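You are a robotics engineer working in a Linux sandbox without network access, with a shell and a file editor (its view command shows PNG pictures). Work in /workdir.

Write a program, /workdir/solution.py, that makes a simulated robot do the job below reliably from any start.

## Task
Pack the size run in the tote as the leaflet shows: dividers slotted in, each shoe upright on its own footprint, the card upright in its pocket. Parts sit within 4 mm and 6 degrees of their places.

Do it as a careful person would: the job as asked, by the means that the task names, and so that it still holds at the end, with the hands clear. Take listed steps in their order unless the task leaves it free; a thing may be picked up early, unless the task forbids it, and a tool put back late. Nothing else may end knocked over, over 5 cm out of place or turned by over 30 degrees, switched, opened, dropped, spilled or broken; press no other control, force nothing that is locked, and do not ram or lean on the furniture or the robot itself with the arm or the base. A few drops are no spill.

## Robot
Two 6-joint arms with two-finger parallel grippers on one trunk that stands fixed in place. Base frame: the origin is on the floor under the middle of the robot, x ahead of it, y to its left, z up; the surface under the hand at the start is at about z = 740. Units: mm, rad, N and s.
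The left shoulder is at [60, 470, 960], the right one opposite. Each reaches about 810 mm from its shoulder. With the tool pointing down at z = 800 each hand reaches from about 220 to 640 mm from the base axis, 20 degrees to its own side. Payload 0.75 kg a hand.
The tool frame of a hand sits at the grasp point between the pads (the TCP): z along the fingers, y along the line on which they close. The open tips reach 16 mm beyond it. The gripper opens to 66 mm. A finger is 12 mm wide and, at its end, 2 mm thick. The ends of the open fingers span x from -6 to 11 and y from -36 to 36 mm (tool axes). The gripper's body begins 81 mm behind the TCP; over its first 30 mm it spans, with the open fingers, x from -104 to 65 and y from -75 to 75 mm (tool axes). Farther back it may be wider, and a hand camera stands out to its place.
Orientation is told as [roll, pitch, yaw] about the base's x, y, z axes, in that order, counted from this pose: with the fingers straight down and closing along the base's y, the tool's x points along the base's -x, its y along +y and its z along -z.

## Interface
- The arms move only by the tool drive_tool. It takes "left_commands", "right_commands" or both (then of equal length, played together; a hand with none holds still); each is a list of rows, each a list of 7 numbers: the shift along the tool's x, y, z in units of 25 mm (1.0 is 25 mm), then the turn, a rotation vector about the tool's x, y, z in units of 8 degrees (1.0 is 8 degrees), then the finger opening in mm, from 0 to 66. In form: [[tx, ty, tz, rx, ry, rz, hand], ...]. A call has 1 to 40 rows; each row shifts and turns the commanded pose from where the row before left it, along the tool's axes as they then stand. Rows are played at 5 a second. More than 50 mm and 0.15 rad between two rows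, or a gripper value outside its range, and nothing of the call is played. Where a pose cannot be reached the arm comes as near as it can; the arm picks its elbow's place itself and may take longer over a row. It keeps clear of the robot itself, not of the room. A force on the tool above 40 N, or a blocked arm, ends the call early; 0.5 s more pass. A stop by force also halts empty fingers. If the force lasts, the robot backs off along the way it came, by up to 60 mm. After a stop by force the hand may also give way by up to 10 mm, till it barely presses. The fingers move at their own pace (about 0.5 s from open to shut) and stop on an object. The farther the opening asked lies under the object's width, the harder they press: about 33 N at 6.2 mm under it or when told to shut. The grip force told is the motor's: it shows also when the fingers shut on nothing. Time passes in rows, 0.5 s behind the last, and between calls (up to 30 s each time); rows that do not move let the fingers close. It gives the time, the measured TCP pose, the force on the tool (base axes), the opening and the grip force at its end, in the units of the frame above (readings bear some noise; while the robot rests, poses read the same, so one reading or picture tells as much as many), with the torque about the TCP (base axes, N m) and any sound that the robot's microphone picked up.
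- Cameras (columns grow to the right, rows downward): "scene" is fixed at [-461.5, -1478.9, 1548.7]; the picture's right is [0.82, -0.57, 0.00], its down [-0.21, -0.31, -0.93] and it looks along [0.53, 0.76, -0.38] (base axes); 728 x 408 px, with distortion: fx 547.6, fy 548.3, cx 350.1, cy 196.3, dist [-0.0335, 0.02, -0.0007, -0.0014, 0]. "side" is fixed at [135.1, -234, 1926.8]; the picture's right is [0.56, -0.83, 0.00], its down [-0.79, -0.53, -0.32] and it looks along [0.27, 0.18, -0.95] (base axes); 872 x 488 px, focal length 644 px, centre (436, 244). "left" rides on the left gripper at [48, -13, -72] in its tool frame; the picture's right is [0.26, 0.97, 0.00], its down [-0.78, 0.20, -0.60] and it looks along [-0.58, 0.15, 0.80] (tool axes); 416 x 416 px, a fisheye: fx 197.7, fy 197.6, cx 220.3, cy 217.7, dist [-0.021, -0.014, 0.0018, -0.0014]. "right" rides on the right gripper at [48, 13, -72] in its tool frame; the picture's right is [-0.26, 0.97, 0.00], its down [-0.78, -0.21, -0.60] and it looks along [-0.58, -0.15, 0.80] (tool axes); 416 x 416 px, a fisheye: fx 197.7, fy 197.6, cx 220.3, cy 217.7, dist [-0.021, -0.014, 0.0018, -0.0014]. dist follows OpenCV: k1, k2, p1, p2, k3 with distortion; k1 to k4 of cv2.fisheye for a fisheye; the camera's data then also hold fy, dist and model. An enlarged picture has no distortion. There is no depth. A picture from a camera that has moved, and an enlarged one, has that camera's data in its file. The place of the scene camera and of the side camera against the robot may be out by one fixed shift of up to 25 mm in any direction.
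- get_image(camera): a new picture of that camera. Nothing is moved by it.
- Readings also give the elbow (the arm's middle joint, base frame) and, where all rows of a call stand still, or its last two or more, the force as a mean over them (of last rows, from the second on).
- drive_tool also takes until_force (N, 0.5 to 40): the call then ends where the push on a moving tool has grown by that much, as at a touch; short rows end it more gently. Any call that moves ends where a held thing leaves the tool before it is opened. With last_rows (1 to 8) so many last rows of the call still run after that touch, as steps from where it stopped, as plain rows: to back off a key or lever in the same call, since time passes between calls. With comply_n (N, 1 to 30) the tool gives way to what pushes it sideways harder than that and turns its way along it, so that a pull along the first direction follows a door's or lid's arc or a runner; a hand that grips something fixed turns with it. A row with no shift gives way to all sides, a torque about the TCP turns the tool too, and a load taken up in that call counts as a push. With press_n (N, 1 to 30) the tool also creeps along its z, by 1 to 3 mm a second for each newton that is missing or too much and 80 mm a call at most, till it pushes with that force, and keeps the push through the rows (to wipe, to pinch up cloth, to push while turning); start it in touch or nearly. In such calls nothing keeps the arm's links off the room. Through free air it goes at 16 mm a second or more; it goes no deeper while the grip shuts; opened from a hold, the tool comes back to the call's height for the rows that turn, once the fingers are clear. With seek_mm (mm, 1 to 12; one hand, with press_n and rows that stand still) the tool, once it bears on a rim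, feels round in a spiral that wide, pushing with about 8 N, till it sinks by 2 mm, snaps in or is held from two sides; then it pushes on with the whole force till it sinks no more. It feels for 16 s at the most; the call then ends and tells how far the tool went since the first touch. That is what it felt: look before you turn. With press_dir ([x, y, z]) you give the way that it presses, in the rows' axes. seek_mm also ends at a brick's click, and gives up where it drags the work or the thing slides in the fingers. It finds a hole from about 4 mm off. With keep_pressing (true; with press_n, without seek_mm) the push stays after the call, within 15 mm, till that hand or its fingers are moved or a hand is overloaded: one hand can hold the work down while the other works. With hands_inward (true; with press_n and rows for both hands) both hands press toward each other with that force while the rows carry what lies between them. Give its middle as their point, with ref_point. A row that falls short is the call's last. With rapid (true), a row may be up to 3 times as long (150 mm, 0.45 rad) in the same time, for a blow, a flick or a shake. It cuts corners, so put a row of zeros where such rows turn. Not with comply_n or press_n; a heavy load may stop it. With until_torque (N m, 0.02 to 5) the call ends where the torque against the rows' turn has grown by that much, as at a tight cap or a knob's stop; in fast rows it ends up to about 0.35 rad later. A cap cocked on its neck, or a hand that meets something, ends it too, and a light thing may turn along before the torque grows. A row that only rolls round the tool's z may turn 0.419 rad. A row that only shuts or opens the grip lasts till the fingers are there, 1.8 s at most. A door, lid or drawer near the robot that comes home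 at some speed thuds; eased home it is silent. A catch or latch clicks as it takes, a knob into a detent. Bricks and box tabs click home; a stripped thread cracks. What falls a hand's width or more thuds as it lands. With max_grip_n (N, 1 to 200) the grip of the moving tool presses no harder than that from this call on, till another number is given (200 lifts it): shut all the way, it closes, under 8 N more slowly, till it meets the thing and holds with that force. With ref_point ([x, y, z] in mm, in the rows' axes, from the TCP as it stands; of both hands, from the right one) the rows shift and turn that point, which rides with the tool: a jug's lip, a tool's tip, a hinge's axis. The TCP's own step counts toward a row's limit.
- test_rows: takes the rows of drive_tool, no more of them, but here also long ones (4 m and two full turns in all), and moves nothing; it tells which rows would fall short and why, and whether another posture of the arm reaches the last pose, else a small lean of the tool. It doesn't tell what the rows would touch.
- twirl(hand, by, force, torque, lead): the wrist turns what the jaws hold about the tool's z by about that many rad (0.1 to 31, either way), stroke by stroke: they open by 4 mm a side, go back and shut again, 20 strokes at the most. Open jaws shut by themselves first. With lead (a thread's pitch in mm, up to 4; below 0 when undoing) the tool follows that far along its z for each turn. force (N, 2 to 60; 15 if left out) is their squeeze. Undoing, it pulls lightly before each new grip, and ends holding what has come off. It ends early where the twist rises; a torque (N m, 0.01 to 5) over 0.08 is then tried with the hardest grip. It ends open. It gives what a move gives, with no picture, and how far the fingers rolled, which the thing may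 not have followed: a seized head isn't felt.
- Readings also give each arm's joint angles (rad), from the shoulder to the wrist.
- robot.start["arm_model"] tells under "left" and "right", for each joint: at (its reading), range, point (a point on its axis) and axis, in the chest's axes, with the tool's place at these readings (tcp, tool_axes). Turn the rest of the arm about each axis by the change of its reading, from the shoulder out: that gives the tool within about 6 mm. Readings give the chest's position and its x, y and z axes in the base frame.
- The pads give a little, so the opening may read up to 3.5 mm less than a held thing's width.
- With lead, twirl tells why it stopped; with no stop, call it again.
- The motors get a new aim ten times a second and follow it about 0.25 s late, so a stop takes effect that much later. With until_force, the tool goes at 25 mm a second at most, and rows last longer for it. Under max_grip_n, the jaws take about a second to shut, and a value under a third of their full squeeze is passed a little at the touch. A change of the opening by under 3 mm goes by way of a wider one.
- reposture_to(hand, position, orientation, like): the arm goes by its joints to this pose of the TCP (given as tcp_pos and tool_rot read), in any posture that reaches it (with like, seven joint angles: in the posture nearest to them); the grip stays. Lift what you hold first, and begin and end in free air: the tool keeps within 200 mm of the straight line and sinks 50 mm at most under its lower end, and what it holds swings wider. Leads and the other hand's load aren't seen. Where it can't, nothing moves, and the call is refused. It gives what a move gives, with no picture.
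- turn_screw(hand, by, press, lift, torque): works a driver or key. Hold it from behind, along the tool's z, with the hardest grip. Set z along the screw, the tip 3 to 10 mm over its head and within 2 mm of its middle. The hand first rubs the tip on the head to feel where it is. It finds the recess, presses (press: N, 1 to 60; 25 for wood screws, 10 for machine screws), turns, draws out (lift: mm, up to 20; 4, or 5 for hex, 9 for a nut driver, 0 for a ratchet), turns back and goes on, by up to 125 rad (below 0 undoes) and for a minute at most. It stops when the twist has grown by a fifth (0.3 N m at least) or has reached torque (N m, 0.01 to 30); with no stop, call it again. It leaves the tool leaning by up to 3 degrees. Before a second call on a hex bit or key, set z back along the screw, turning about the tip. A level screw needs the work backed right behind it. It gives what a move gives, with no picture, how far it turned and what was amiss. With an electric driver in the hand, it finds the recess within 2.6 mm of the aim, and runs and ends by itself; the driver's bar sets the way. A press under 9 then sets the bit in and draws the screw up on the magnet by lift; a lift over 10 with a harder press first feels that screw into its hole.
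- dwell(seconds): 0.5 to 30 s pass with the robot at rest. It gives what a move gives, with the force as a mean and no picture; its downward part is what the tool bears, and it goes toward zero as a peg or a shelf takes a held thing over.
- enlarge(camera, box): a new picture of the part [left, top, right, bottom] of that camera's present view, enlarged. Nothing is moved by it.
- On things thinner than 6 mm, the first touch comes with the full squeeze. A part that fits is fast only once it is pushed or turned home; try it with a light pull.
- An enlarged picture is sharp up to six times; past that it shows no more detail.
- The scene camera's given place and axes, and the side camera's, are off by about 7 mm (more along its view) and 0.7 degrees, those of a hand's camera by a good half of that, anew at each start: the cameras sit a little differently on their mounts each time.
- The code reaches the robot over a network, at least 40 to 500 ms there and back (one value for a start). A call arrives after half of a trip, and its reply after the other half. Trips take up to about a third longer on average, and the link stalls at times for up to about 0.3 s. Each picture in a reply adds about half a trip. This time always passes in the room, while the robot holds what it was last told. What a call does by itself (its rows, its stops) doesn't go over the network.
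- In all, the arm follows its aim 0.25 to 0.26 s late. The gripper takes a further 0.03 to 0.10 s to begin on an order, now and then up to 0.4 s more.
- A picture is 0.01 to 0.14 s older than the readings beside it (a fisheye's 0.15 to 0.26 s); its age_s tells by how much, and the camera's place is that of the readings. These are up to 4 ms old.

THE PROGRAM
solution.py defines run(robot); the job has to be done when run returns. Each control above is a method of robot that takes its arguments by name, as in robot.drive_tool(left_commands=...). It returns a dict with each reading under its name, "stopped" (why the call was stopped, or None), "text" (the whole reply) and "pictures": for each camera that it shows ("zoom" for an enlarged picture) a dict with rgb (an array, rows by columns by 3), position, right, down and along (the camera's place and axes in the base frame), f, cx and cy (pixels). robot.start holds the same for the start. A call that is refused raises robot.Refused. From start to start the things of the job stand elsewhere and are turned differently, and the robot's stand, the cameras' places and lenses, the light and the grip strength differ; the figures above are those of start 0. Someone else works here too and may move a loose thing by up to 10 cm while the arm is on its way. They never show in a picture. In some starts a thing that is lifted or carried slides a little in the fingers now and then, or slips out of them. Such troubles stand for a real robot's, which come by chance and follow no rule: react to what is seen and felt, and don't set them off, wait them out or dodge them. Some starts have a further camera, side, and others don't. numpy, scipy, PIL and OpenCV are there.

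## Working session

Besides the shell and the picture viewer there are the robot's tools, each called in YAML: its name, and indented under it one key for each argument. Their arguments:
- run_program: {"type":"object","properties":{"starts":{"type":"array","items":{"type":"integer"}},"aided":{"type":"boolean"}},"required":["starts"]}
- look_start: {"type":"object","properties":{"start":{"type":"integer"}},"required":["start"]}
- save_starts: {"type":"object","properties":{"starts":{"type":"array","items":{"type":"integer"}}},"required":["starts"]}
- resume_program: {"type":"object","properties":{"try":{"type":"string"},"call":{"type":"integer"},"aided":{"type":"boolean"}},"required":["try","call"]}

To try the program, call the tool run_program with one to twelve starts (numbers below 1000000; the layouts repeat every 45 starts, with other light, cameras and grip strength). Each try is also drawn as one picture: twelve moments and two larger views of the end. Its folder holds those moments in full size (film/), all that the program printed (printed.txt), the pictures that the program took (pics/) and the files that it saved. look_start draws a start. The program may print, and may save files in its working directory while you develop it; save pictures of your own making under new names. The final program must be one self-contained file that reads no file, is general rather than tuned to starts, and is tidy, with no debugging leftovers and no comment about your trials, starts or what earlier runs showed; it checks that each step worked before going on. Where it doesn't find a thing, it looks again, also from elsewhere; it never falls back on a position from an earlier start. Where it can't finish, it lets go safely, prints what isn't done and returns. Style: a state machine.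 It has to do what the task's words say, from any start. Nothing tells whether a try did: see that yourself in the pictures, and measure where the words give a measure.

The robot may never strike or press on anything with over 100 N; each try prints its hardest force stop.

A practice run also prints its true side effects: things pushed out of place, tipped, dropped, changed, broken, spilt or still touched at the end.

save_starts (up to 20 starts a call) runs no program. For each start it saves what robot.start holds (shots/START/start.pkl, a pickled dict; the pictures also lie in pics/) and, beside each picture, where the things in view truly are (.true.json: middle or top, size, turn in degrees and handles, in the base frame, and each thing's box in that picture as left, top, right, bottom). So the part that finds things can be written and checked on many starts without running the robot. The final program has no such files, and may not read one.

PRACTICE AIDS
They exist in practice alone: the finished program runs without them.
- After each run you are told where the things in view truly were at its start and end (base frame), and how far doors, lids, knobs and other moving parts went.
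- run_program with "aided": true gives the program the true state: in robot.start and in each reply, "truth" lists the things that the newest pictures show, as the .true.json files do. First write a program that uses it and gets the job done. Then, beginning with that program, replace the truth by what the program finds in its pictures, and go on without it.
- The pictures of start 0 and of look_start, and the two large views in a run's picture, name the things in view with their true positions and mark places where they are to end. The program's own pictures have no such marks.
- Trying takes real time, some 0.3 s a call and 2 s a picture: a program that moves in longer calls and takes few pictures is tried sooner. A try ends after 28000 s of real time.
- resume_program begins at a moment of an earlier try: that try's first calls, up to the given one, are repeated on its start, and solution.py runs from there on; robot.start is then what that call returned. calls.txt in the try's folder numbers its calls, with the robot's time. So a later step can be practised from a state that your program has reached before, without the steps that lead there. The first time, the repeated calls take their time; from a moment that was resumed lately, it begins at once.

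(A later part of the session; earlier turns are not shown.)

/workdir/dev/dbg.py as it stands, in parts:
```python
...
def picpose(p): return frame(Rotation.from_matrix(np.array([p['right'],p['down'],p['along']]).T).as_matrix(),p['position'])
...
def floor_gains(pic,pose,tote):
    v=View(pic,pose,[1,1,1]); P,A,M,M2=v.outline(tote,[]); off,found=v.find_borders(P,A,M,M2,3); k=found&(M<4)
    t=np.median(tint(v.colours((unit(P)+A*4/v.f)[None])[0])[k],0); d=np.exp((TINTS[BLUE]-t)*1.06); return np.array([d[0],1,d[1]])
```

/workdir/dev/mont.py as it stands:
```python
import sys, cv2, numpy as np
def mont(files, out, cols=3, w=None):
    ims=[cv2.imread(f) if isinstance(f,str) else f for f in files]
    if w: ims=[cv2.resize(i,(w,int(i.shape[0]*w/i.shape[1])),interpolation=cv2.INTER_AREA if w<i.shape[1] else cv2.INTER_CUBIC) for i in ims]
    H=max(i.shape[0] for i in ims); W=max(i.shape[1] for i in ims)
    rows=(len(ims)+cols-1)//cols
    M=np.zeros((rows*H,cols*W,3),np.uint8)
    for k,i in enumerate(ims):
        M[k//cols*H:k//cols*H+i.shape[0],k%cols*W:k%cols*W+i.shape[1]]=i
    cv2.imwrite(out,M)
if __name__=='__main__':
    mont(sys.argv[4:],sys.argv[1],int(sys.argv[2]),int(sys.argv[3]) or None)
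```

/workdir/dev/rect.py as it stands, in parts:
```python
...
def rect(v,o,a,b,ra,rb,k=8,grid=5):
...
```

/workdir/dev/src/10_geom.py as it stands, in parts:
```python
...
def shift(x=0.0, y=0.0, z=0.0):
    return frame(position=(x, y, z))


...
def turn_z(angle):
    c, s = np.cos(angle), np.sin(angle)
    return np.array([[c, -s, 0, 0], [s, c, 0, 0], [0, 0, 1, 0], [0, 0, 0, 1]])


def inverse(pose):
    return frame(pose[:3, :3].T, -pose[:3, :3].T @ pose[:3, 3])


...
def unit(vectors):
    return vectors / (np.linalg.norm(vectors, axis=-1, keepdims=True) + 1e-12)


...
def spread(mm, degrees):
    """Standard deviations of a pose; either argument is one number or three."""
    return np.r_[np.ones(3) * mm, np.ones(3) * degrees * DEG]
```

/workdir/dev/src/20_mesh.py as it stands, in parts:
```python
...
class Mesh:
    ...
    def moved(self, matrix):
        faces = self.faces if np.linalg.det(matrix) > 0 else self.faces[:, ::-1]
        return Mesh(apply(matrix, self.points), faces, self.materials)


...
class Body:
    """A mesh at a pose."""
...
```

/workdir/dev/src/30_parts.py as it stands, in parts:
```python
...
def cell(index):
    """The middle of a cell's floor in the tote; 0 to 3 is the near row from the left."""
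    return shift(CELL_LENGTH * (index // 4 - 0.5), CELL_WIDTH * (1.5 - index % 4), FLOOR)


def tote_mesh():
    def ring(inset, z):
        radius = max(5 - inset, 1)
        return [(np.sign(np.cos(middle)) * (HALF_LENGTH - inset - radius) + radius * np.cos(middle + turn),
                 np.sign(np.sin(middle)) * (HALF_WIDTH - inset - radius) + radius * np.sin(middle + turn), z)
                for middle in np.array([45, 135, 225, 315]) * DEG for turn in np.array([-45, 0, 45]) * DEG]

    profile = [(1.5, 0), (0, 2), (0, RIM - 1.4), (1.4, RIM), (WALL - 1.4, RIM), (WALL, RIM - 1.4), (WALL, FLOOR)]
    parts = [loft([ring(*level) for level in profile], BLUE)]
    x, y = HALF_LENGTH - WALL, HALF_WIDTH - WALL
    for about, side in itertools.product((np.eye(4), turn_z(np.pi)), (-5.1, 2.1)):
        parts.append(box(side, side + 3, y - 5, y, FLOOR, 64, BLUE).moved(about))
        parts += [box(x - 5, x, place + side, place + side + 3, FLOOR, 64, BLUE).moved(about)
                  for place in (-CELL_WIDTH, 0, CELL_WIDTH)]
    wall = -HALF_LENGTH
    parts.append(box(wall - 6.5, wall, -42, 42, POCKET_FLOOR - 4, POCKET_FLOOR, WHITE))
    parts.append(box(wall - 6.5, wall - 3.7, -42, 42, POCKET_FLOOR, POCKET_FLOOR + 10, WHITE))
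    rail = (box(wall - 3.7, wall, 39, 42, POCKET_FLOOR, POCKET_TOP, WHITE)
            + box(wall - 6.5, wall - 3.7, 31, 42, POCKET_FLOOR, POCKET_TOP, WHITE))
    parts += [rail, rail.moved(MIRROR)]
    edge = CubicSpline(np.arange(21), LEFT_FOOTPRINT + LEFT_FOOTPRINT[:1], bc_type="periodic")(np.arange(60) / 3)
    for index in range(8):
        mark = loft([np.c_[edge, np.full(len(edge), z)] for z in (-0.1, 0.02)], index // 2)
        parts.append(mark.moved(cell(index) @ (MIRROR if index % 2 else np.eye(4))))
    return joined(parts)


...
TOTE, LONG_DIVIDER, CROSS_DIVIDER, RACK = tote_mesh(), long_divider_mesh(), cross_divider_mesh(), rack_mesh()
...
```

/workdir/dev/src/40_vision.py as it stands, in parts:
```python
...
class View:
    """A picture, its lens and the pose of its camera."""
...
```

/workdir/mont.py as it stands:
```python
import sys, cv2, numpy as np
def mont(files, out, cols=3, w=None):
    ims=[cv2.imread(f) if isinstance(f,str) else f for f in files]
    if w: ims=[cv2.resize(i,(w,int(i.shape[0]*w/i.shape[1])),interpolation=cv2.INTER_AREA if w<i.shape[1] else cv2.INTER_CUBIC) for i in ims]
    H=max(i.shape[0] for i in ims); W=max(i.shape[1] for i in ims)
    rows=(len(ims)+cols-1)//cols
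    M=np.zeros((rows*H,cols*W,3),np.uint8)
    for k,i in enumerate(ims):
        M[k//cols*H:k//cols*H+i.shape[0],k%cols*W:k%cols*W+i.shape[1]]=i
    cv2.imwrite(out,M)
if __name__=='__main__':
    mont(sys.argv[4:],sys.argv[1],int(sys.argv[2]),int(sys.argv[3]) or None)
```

```bash
cd /workdir; python3 - <<'E'
f='dev/src/30_parts.py'; s=open(f).read()
s=s.replace("mark.moved(cell(index) @","mark.moved(shift(y=-0.4) @ cell(index) @")
open(f,'w').write(s)
E
cat > dev/shoedata.py <<'E'
from dbg import *
TC={1:None,4:(441,-50),5:(441,-50),7:(491,-100),9:(441,-100),14:(391,-100)}; TC[1]=(441,0)
COL={'pink':0,'yellow':1,'green':2,'red':3}
out=[]
for s,c in TC.items():
    D=pickle.load(open(f'runs/005_start{s}/data.pkl','rb')); tote=Body(TOTE,shift(c[0]+3.5,c[1],740))
    S=pickle.load(open(f'shots/{s}/start.pkl','rb'))['pictures']
    for cam in ('scene','side'):
        O=[o for o in D['out'] if o['cam']==cam]; pose=picpose(O[0]['pic']); g=np.ones(3)
        p0=dict(S[cam])
        if 'dist' in p0: K=np.array([[p0['f'],0,p0['cx']],[0,p0['fy'],p0['cy']],[0,0,1]]); p0['rgb']=cv2.undistort(p0['rgb'],K,p0['dist'])
        v=View(p0,pose,g); f=Fit([v],[tote],[],spread(12,.6),reaches=(5,3,2,1,.5),pivot=pose); pose=inverse(f.motion)@pose; g=floor_gains(p0,pose,tote)
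        for o in O: o['pic']['cx']-=.5; o['pic']['cy']-=.5
        vs=[View(o['pic'],pose,g) for o in O]; f2=Fit(vs,[tote],[],spread(4,.2),reaches=(.6,.4,.2,.1),pivot=pose); pose=inverse(f2.motion)@pose
        print(s,cam,f.vector/spread(1,1),'%.2f'%f.quality,f2.vector/spread(1,1),'%.2f'%f2.quality,f2.matched,g)
        for i,o in enumerate([o for o in O if o['thing']['name'].endswith('shoe')]):
            t=o['thing']; out.append(dict(s=s,cam=cam,pic=o['pic'],pose=pose,g=g,index=i,shoe=shift(*t['centre'][:2],740)@turn_z((t['yaw']+90)*DEG)))
pickle.dump(out,open('tmp/shoes.pkl','wb'))
E
python3 dev/shoedata.py; cat > dev/t3.py <<'E'
from dbg import *
from rect import rect,ex,ey,ez
O=pickle.load(open('tmp/shoes.pkl','rb')); SC=np.array([135,144.3,153.4,163])/163
for i,o in enumerate(O):
    T=inverse(o['shoe'])@o['pose']; o['d']=unit(T[:3,3]); o['v']=(o['pic'],T[:3,3]/SC[o['index']//2],T[:3,:3])
top=sorted(O,key=lambda o:-o['d'][2])[:2]
side=[o for o in O if (o['s'],o['cam'],o['index']) in((7,'scene',2),(7,'scene',3))]
ims=[rect(o['v'],[0,0,z],ex,ey,(-90,90),(-45,45),k=4.5) for o,z in zip(top,(10,55))]+[rect(o['v'],[0,0,0],ex,ez,(-90,90),(-15,85),k=4.5) for o in side]
print([(o['index'],o['d']) for o in top+side]); mont(ims,'tmp/a.png',2)
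E
python3 dev/t3.py
```

```text
1 scene [-6.51 -8.49 -0.43  0.03 -0.06 -0.07] 0.88 [ 0.43  0.29 -2.54 -0.06  0.02 -0.01] 0.66 1683 [0.93 1.   1.03]
1 side [ 1.25 -5.09 -0.34  0.33  0.22  0.31] 0.99 [ 0.52  0.69 -0.63 -0.02  0.03  0.  ] 0.93 1945 [0.98 1.   0.98]
4 scene [ 1.34 -5.16 -2.04 -0.01  0.12 -0.01] 0.64 [ 0.39  0.1  -1.88 -0.05  0.03 -0.02] 0.95 1885 [0.98 1.   1.08]
4 side [ 1.22  4.51 -7.61 -0.15 -0.06  0.09] 0.97 [ 0.1   0.86 -0.82 -0.02  0.04 -0.02] 1.00 2098 [0.97 1.   1.08]
5 scene [ -3.67 -12.27  -5.21   0.35  -0.23   1.08] 0.85 [ 0.31  0.16  0.93 -0.05  0.03  0.03] 0.09 202 [0.99 1.   1.07]
5 side [-4.4  -6.84 -4.68  0.22 -0.08 -0.01] 0.68 [ 0.23  0.29 -0.6  -0.03  0.04  0.03] 0.95 1319 [1.01 1.   1.05]
7 scene [ -5.14  -1.21 -10.98   0.16  -0.3   -0.83] 0.88 [-0.02  0.13  0.44 -0.05  0.06 -0.08] 0.76 1916 [0.98 1.   1.05]
7 side [ 1.4   4.78 -3.14 -0.03  0.19  0.07] 0.76 [ 1.46  1.6  -0.62  0.02 -0.01  0.01] 0.98 1547 [0.94 1.   1.07]
9 scene [ 9.49 -3.18  4.77  0.64  0.2  -0.56] 0.70 [ 0.44  1.73 -0.11  0.03  0.02 -0.04] 0.74 2353 [0.95 1.   1.03]
9 side [-9.29 -6.83 -5.9   0.18 -0.18  0.17] 0.97 [-0.    0.63 -2.23 -0.02  0.05 -0.  ] 0.99 1761 [0.95 1.   1.05]
14 scene [  7.22 -10.87  -8.67  -0.21   0.27   0.56] 0.86 [ 0.5  -0.07 -1.92 -0.06  0.01  0.01] 0.80 2201 [0.96 1.   1.02]
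14 side [ -1.68  -7.63 -10.21   0.09  -0.07   0.06] 0.79 [ 0.06  0.67 -1.19 -0.02  0.04  0.  ] 1.00 2154 [0.94 1.   1.02]
[(4, array([-0.08,  0.14,  0.99])), (1, array([0.14, 0.1 , 0.99])), (2, array([ 0.  , -0.93,  0.36])), (3, array([-0.65, -0.46,  0.61]))]
```

View /workdir/tmp/a.png

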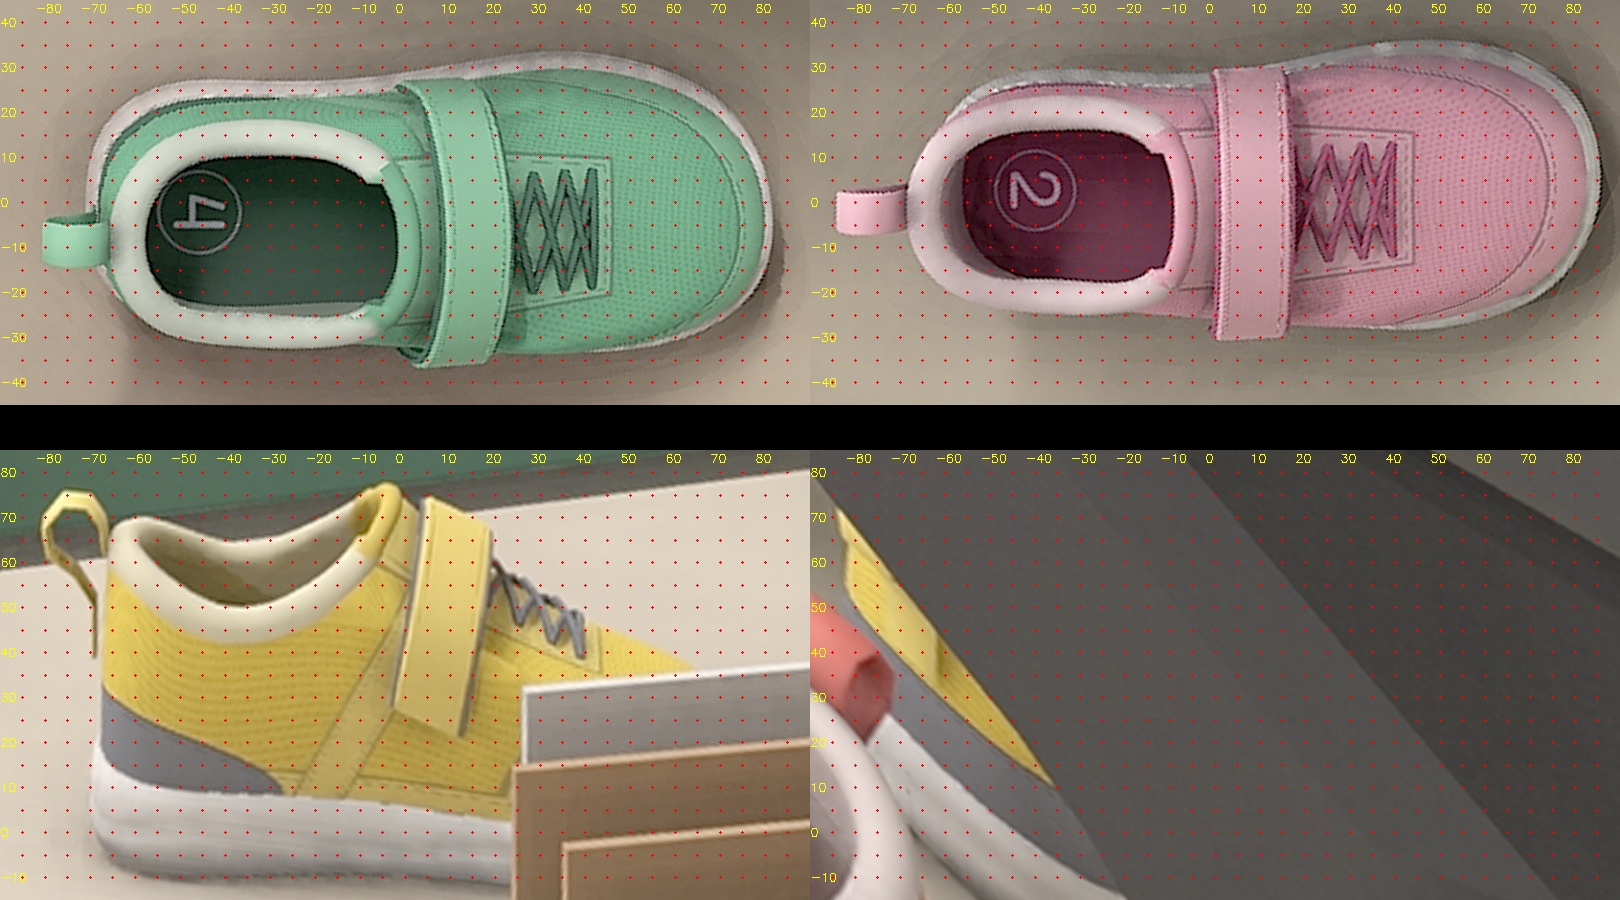

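```bash
cd /workdir && ls && wc dev/src/* && cat dev/src/10_geom.py dev/src/20_mesh.py dev/src/30_parts.py
```

```text
dev
mont.py
pics
runs
shots
solution.py
start0
tmp
   83   292  2163 dev/src/10_geom.py
   74   350  2700 dev/src/20_mesh.py
   79   564  4144 dev/src/30_parts.py
  221  1452 11918 dev/src/40_vision.py
  457  2658 20925 total
"""Packs the size run: three long dividers, the cross divider, eight shoes, the card.

Everything is measured with the two hand cameras by fitting models of the parts to the
pictures. The tote serves as the calibration target for both arms. Lengths are in mm,
angles in rad, and poses are 4 x 4 matrices in the base frame.
"""
import functools
import itertools

import cv2
import numpy as np
from scipy.interpolate import CubicSpline
from scipy.optimize import least_squares
from scipy.spatial.transform import Rotation

DEG = np.pi / 180


# ---------------------------------------------------------------- poses

def frame(rotation=np.eye(3), position=(0, 0, 0)):
    pose = np.eye(4)
    pose[:3, :3], pose[:3, 3] = rotation, position
    return pose


def shift(x=0.0, y=0.0, z=0.0):
    return frame(position=(x, y, z))


def turn_x(angle):
    c, s = np.cos(angle), np.sin(angle)
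    return np.array([[1, 0, 0, 0], [0, c, -s, 0], [0, s, c, 0], [0, 0, 0, 1]])


def turn_y(angle):
    c, s = np.cos(angle), np.sin(angle)
    return np.array([[c, 0, s, 0], [0, 1, 0, 0], [-s, 0, c, 0], [0, 0, 0, 1]])


def turn_z(angle):
    c, s = np.cos(angle), np.sin(angle)
    return np.array([[c, -s, 0, 0], [s, c, 0, 0], [0, 0, 1, 0], [0, 0, 0, 1]])


def inverse(pose):
    return frame(pose[:3, :3].T, -pose[:3, :3].T @ pose[:3, 3])


def from_vector(vector):
    """The pose given by a shift and a rotation vector."""
    return frame(cv2.Rodrigues(np.array(vector[3:6], float))[0], vector[:3])


def to_vector(pose):
    return np.r_[pose[:3, 3], Rotation.from_matrix(pose[:3, :3]).as_rotvec()]


def apply(pose, points):
    return np.asarray(points, float) @ pose[:3, :3].T + pose[:3, 3]


def unit(vectors):
    return vectors / (np.linalg.norm(vectors, axis=-1, keepdims=True) + 1e-12)


def heading(pose):
    return np.arctan2(pose[1, 0], pose[0, 0])


def lean(pose):
    return np.arccos(np.clip(pose[2, 2], -1, 1))


def wrap(angle):
    return (angle + np.pi) % (2 * np.pi) - np.pi


def spread(mm, degrees):
    """Standard deviations of a pose; either argument is one number or three."""
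    return np.r_[np.ones(3) * mm, np.ones(3) * degrees * DEG]


# ---------------------------------------------------------------- meshes

# Materials, the most distinctive first.
PINK, YELLOW, GREEN, RED, BROWN, BLUE, CARD, BLACK, WHITE, BEIGE, ANY = range(11)
MATERIALS = 10


class Mesh:
    """Triangles, wound anticlockwise as seen from outside, with a material each."""

    def __init__(self, points, faces, materials):
        self.points, self.faces = np.array(points, float), np.array(faces)
        self.materials = np.broadcast_to(materials, len(self.faces))
        shared = {}
        for index, face in enumerate(self.faces.tolist()):
            for a, b in zip(face, face[1:] + face[:1]):
                shared.setdefault((min(a, b), max(a, b)), []).append(index)
        self.edges = np.array(list(shared))
        self.sides = np.array([(pair[0], pair[-1]) for pair in shared.values()])

    def __add__(self, other):
        return Mesh(np.vstack([self.points, other.points]),
                    np.vstack([self.faces, other.faces + len(self.points)]),
                    np.r_[self.materials, other.materials])

    def moved(self, matrix):
        faces = self.faces if np.linalg.det(matrix) > 0 else self.faces[:, ::-1]
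        return Mesh(apply(matrix, self.points), faces, self.materials)


def joined(meshes):
    return sum(meshes[1:], meshes[0])


def loft(rings, material):
    """A closed skin over rings that run anticlockwise as seen from beyond the last one.

    material is one for all, or a function of the ring and the place on it.
    """
    rings = np.array(rings, float)
    count, n = rings.shape[:2]
    paint = material if callable(material) else lambda ring, place: material
    faces, materials = [], []
    for i, j in itertools.product(range(count - 1), range(n)):
        a, b = i * n + j, i * n + (j + 1) % n
        faces += [(a, b, b + n), (a, b + n, a + n)]
        materials += [paint(i, j)] * 2
    for j in range(n):
        k, top = (j + 1) % n, (count - 1) * n
        faces += [(count * n, k, j), (count * n + 1, top + j, top + k)]
        materials += [paint(0, j), paint(count - 1, j)]
    return Mesh(np.vstack([*rings, rings[0].mean(0), rings[-1].mean(0)]), faces, materials)


def stack(layers, material):
    """A solid through rectangles (x0, x1, y0, y1, z), lowest first."""
    return loft([[(x0, y0, z), (x1, y0, z), (x1, y1, z), (x0, y1, z)]
                 for x0, x1, y0, y1, z in layers], material)


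def box(x0, x1, y0, y1, z0, z1, material):
    return stack([(x0, x1, y0, y1, z0), (x0, x1, y0, y1, z1)], material)


MIRROR = np.diag([1.0, -1.0, 1.0, 1.0])


class Body:
    """A mesh at a pose."""

    def __init__(self, mesh, pose=None):
        self.mesh, self.pose = mesh, pose


# ---------------------------------------------------------------- the parts

TABLE = 740.0
FLOOR, RIM = 4.0, 72.0                      # heights in the tote
HALF_LENGTH, HALF_WIDTH, WALL = 175.5, 164.5, 4.0
CELL_LENGTH, CELL_WIDTH = 169.0, 79.0
BOARD_HEIGHT, RACK_PITCH, STAND_FLOOR = 60.0, 36.0, 6.0
POCKET_FLOOR, POCKET_TOP = 24.0, 60.0
LEFT_FOOTPRINT = [
    (-65.2, 0.0), (-60.8, -15.9), (-46.0, -22.6), (-29.9, -22.4), (-14.0, -21.6), (1.9, -23.7),
    (17.5, -26.9), (33.6, -28.2), (49.5, -25.4), (61.9, -16.0), (66.1, -0.8), (61.4, 14.3),
    (49.1, 24.5), (33.3, 28.6), (17.1, 28.3), (1.3, 25.9), (-14.6, 23.8), (-30.5, 23.5),
    (-46.5, 22.9), (-60.9, 15.8)]


def cell(index):
    """The middle of a cell's floor in the tote; 0 to 3 is the near row from the left."""
    return shift(CELL_LENGTH * (index // 4 - 0.5), CELL_WIDTH * (1.5 - index % 4), FLOOR)


def tote_mesh():
    def ring(inset, z):
        radius = max(5 - inset, 1)
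        return [(np.sign(np.cos(middle)) * (HALF_LENGTH - inset - radius) + radius * np.cos(middle + turn),
                 np.sign(np.sin(middle)) * (HALF_WIDTH - inset - radius) + radius * np.sin(middle + turn), z)
                for middle in np.array([45, 135, 225, 315]) * DEG for turn in np.array([-45, 0, 45]) * DEG]

    profile = [(1.5, 0), (0, 2), (0, RIM - 1.4), (1.4, RIM), (WALL - 1.4, RIM), (WALL, RIM - 1.4), (WALL, FLOOR)]
    parts = [loft([ring(*level) for level in profile], BLUE)]
    x, y = HALF_LENGTH - WALL, HALF_WIDTH - WALL
    for about, side in itertools.product((np.eye(4), turn_z(np.pi)), (-5.1, 2.1)):
        parts.append(box(side, side + 3, y - 5, y, FLOOR, 64, BLUE).moved(about))
        parts += [box(x - 5, x, place + side, place + side + 3, FLOOR, 64, BLUE).moved(about)
                  for place in (-CELL_WIDTH, 0, CELL_WIDTH)]
    wall = -HALF_LENGTH
    parts.append(box(wall - 6.5, wall, -42, 42, POCKET_FLOOR - 4, POCKET_FLOOR, WHITE))
    parts.append(box(wall - 6.5, wall - 3.7, -42, 42, POCKET_FLOOR, POCKET_FLOOR + 10, WHITE))
    rail = (box(wall - 3.7, wall, 39, 42, POCKET_FLOOR, POCKET_TOP, WHITE)
            + box(wall - 6.5, wall - 3.7, 31, 42, POCKET_FLOOR, POCKET_TOP, WHITE))
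    parts += [rail, rail.moved(MIRROR)]
    edge = CubicSpline(np.arange(21), LEFT_FOOTPRINT + LEFT_FOOTPRINT[:1], bc_type="periodic")(np.arange(60) / 3)
    for index in range(8):
        mark = loft([np.c_[edge, np.full(len(edge), z)] for z in (-0.1, 0.02)], index // 2)
        parts.append(mark.moved(shift(y=-0.4) @ cell(index) @ (MIRROR if index % 2 else np.eye(4))))
    return joined(parts)


def long_divider_mesh():
    half = stack([(2.1, 170.5, -1.5, 1.5, 29), (2.1, 170.5, -1.5, 1.5, 55), (5.1, 170.5, -1.5, 1.5, 60)], BROWN)
    return joined([box(-170.5, 170.5, -1.5, 1.5, 0, 29.01, BROWN), half, half.moved(turn_z(np.pi))])


def cross_divider_mesh():
    parts = [box(-159.5, 159.5, -1.5, 1.5, 30.99, 60, WHITE)]
    for x0, x1, funnel in ((2.1, CELL_WIDTH - 2.1, 3), (CELL_WIDTH + 2.1, 159.5, 0)):
        tooth = stack([(x0 + 3, x1 - funnel, -1.5, 1.5, 0), (x0, x1, -1.5, 1.5, 5), (x0, x1, -1.5, 1.5, 31)], WHITE)
        parts += [tooth, tooth.moved(turn_z(np.pi))]
    return joined(parts)


def rack_mesh():
    parts = [box(-100, 100, -76, 76, 0, STAND_FLOOR, BROWN)]
    for x, index in itertools.product((-60, 60), range(-2, 3)):
        y0, y1 = np.clip(index * RACK_PITCH + np.array([-15.5, 15.5]), -76, 76)
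        parts.append(box(x - 10, x + 10, y0, y1, STAND_FLOOR, 24, BROWN))
    return joined(parts)


TOTE, LONG_DIVIDER, CROSS_DIVIDER, RACK = tote_mesh(), long_divider_mesh(), cross_divider_mesh(), rack_mesh()
SIZE_CARD = box(-37, 37, -0.9, 0.9, 0, BOARD_HEIGHT, CARD)
CARD_STAND = joined([box(-30, 30, -20, 20, 0, STAND_FLOOR, BROWN), box(-30, 30, 2, 20, 0, 22, BROWN),
                     box(-30, 30, -20, -2, 0, 22, BROWN)])

# A finger in the tool's axes, with y counted from half the opening.
FINGER_LAYERS = np.array([(-20, 20, 7.5, 28, -76), (-25, 27, 7.2, 28, -56), (-26, 28, 6.2, 27.5, -46),
                          (-20.7, 18.5, 4.7, 23.5, -32), (-2, 8.5, 0, 1.5, 16)])
FINGER = stack(FINGER_LAYERS, BLACK)
```

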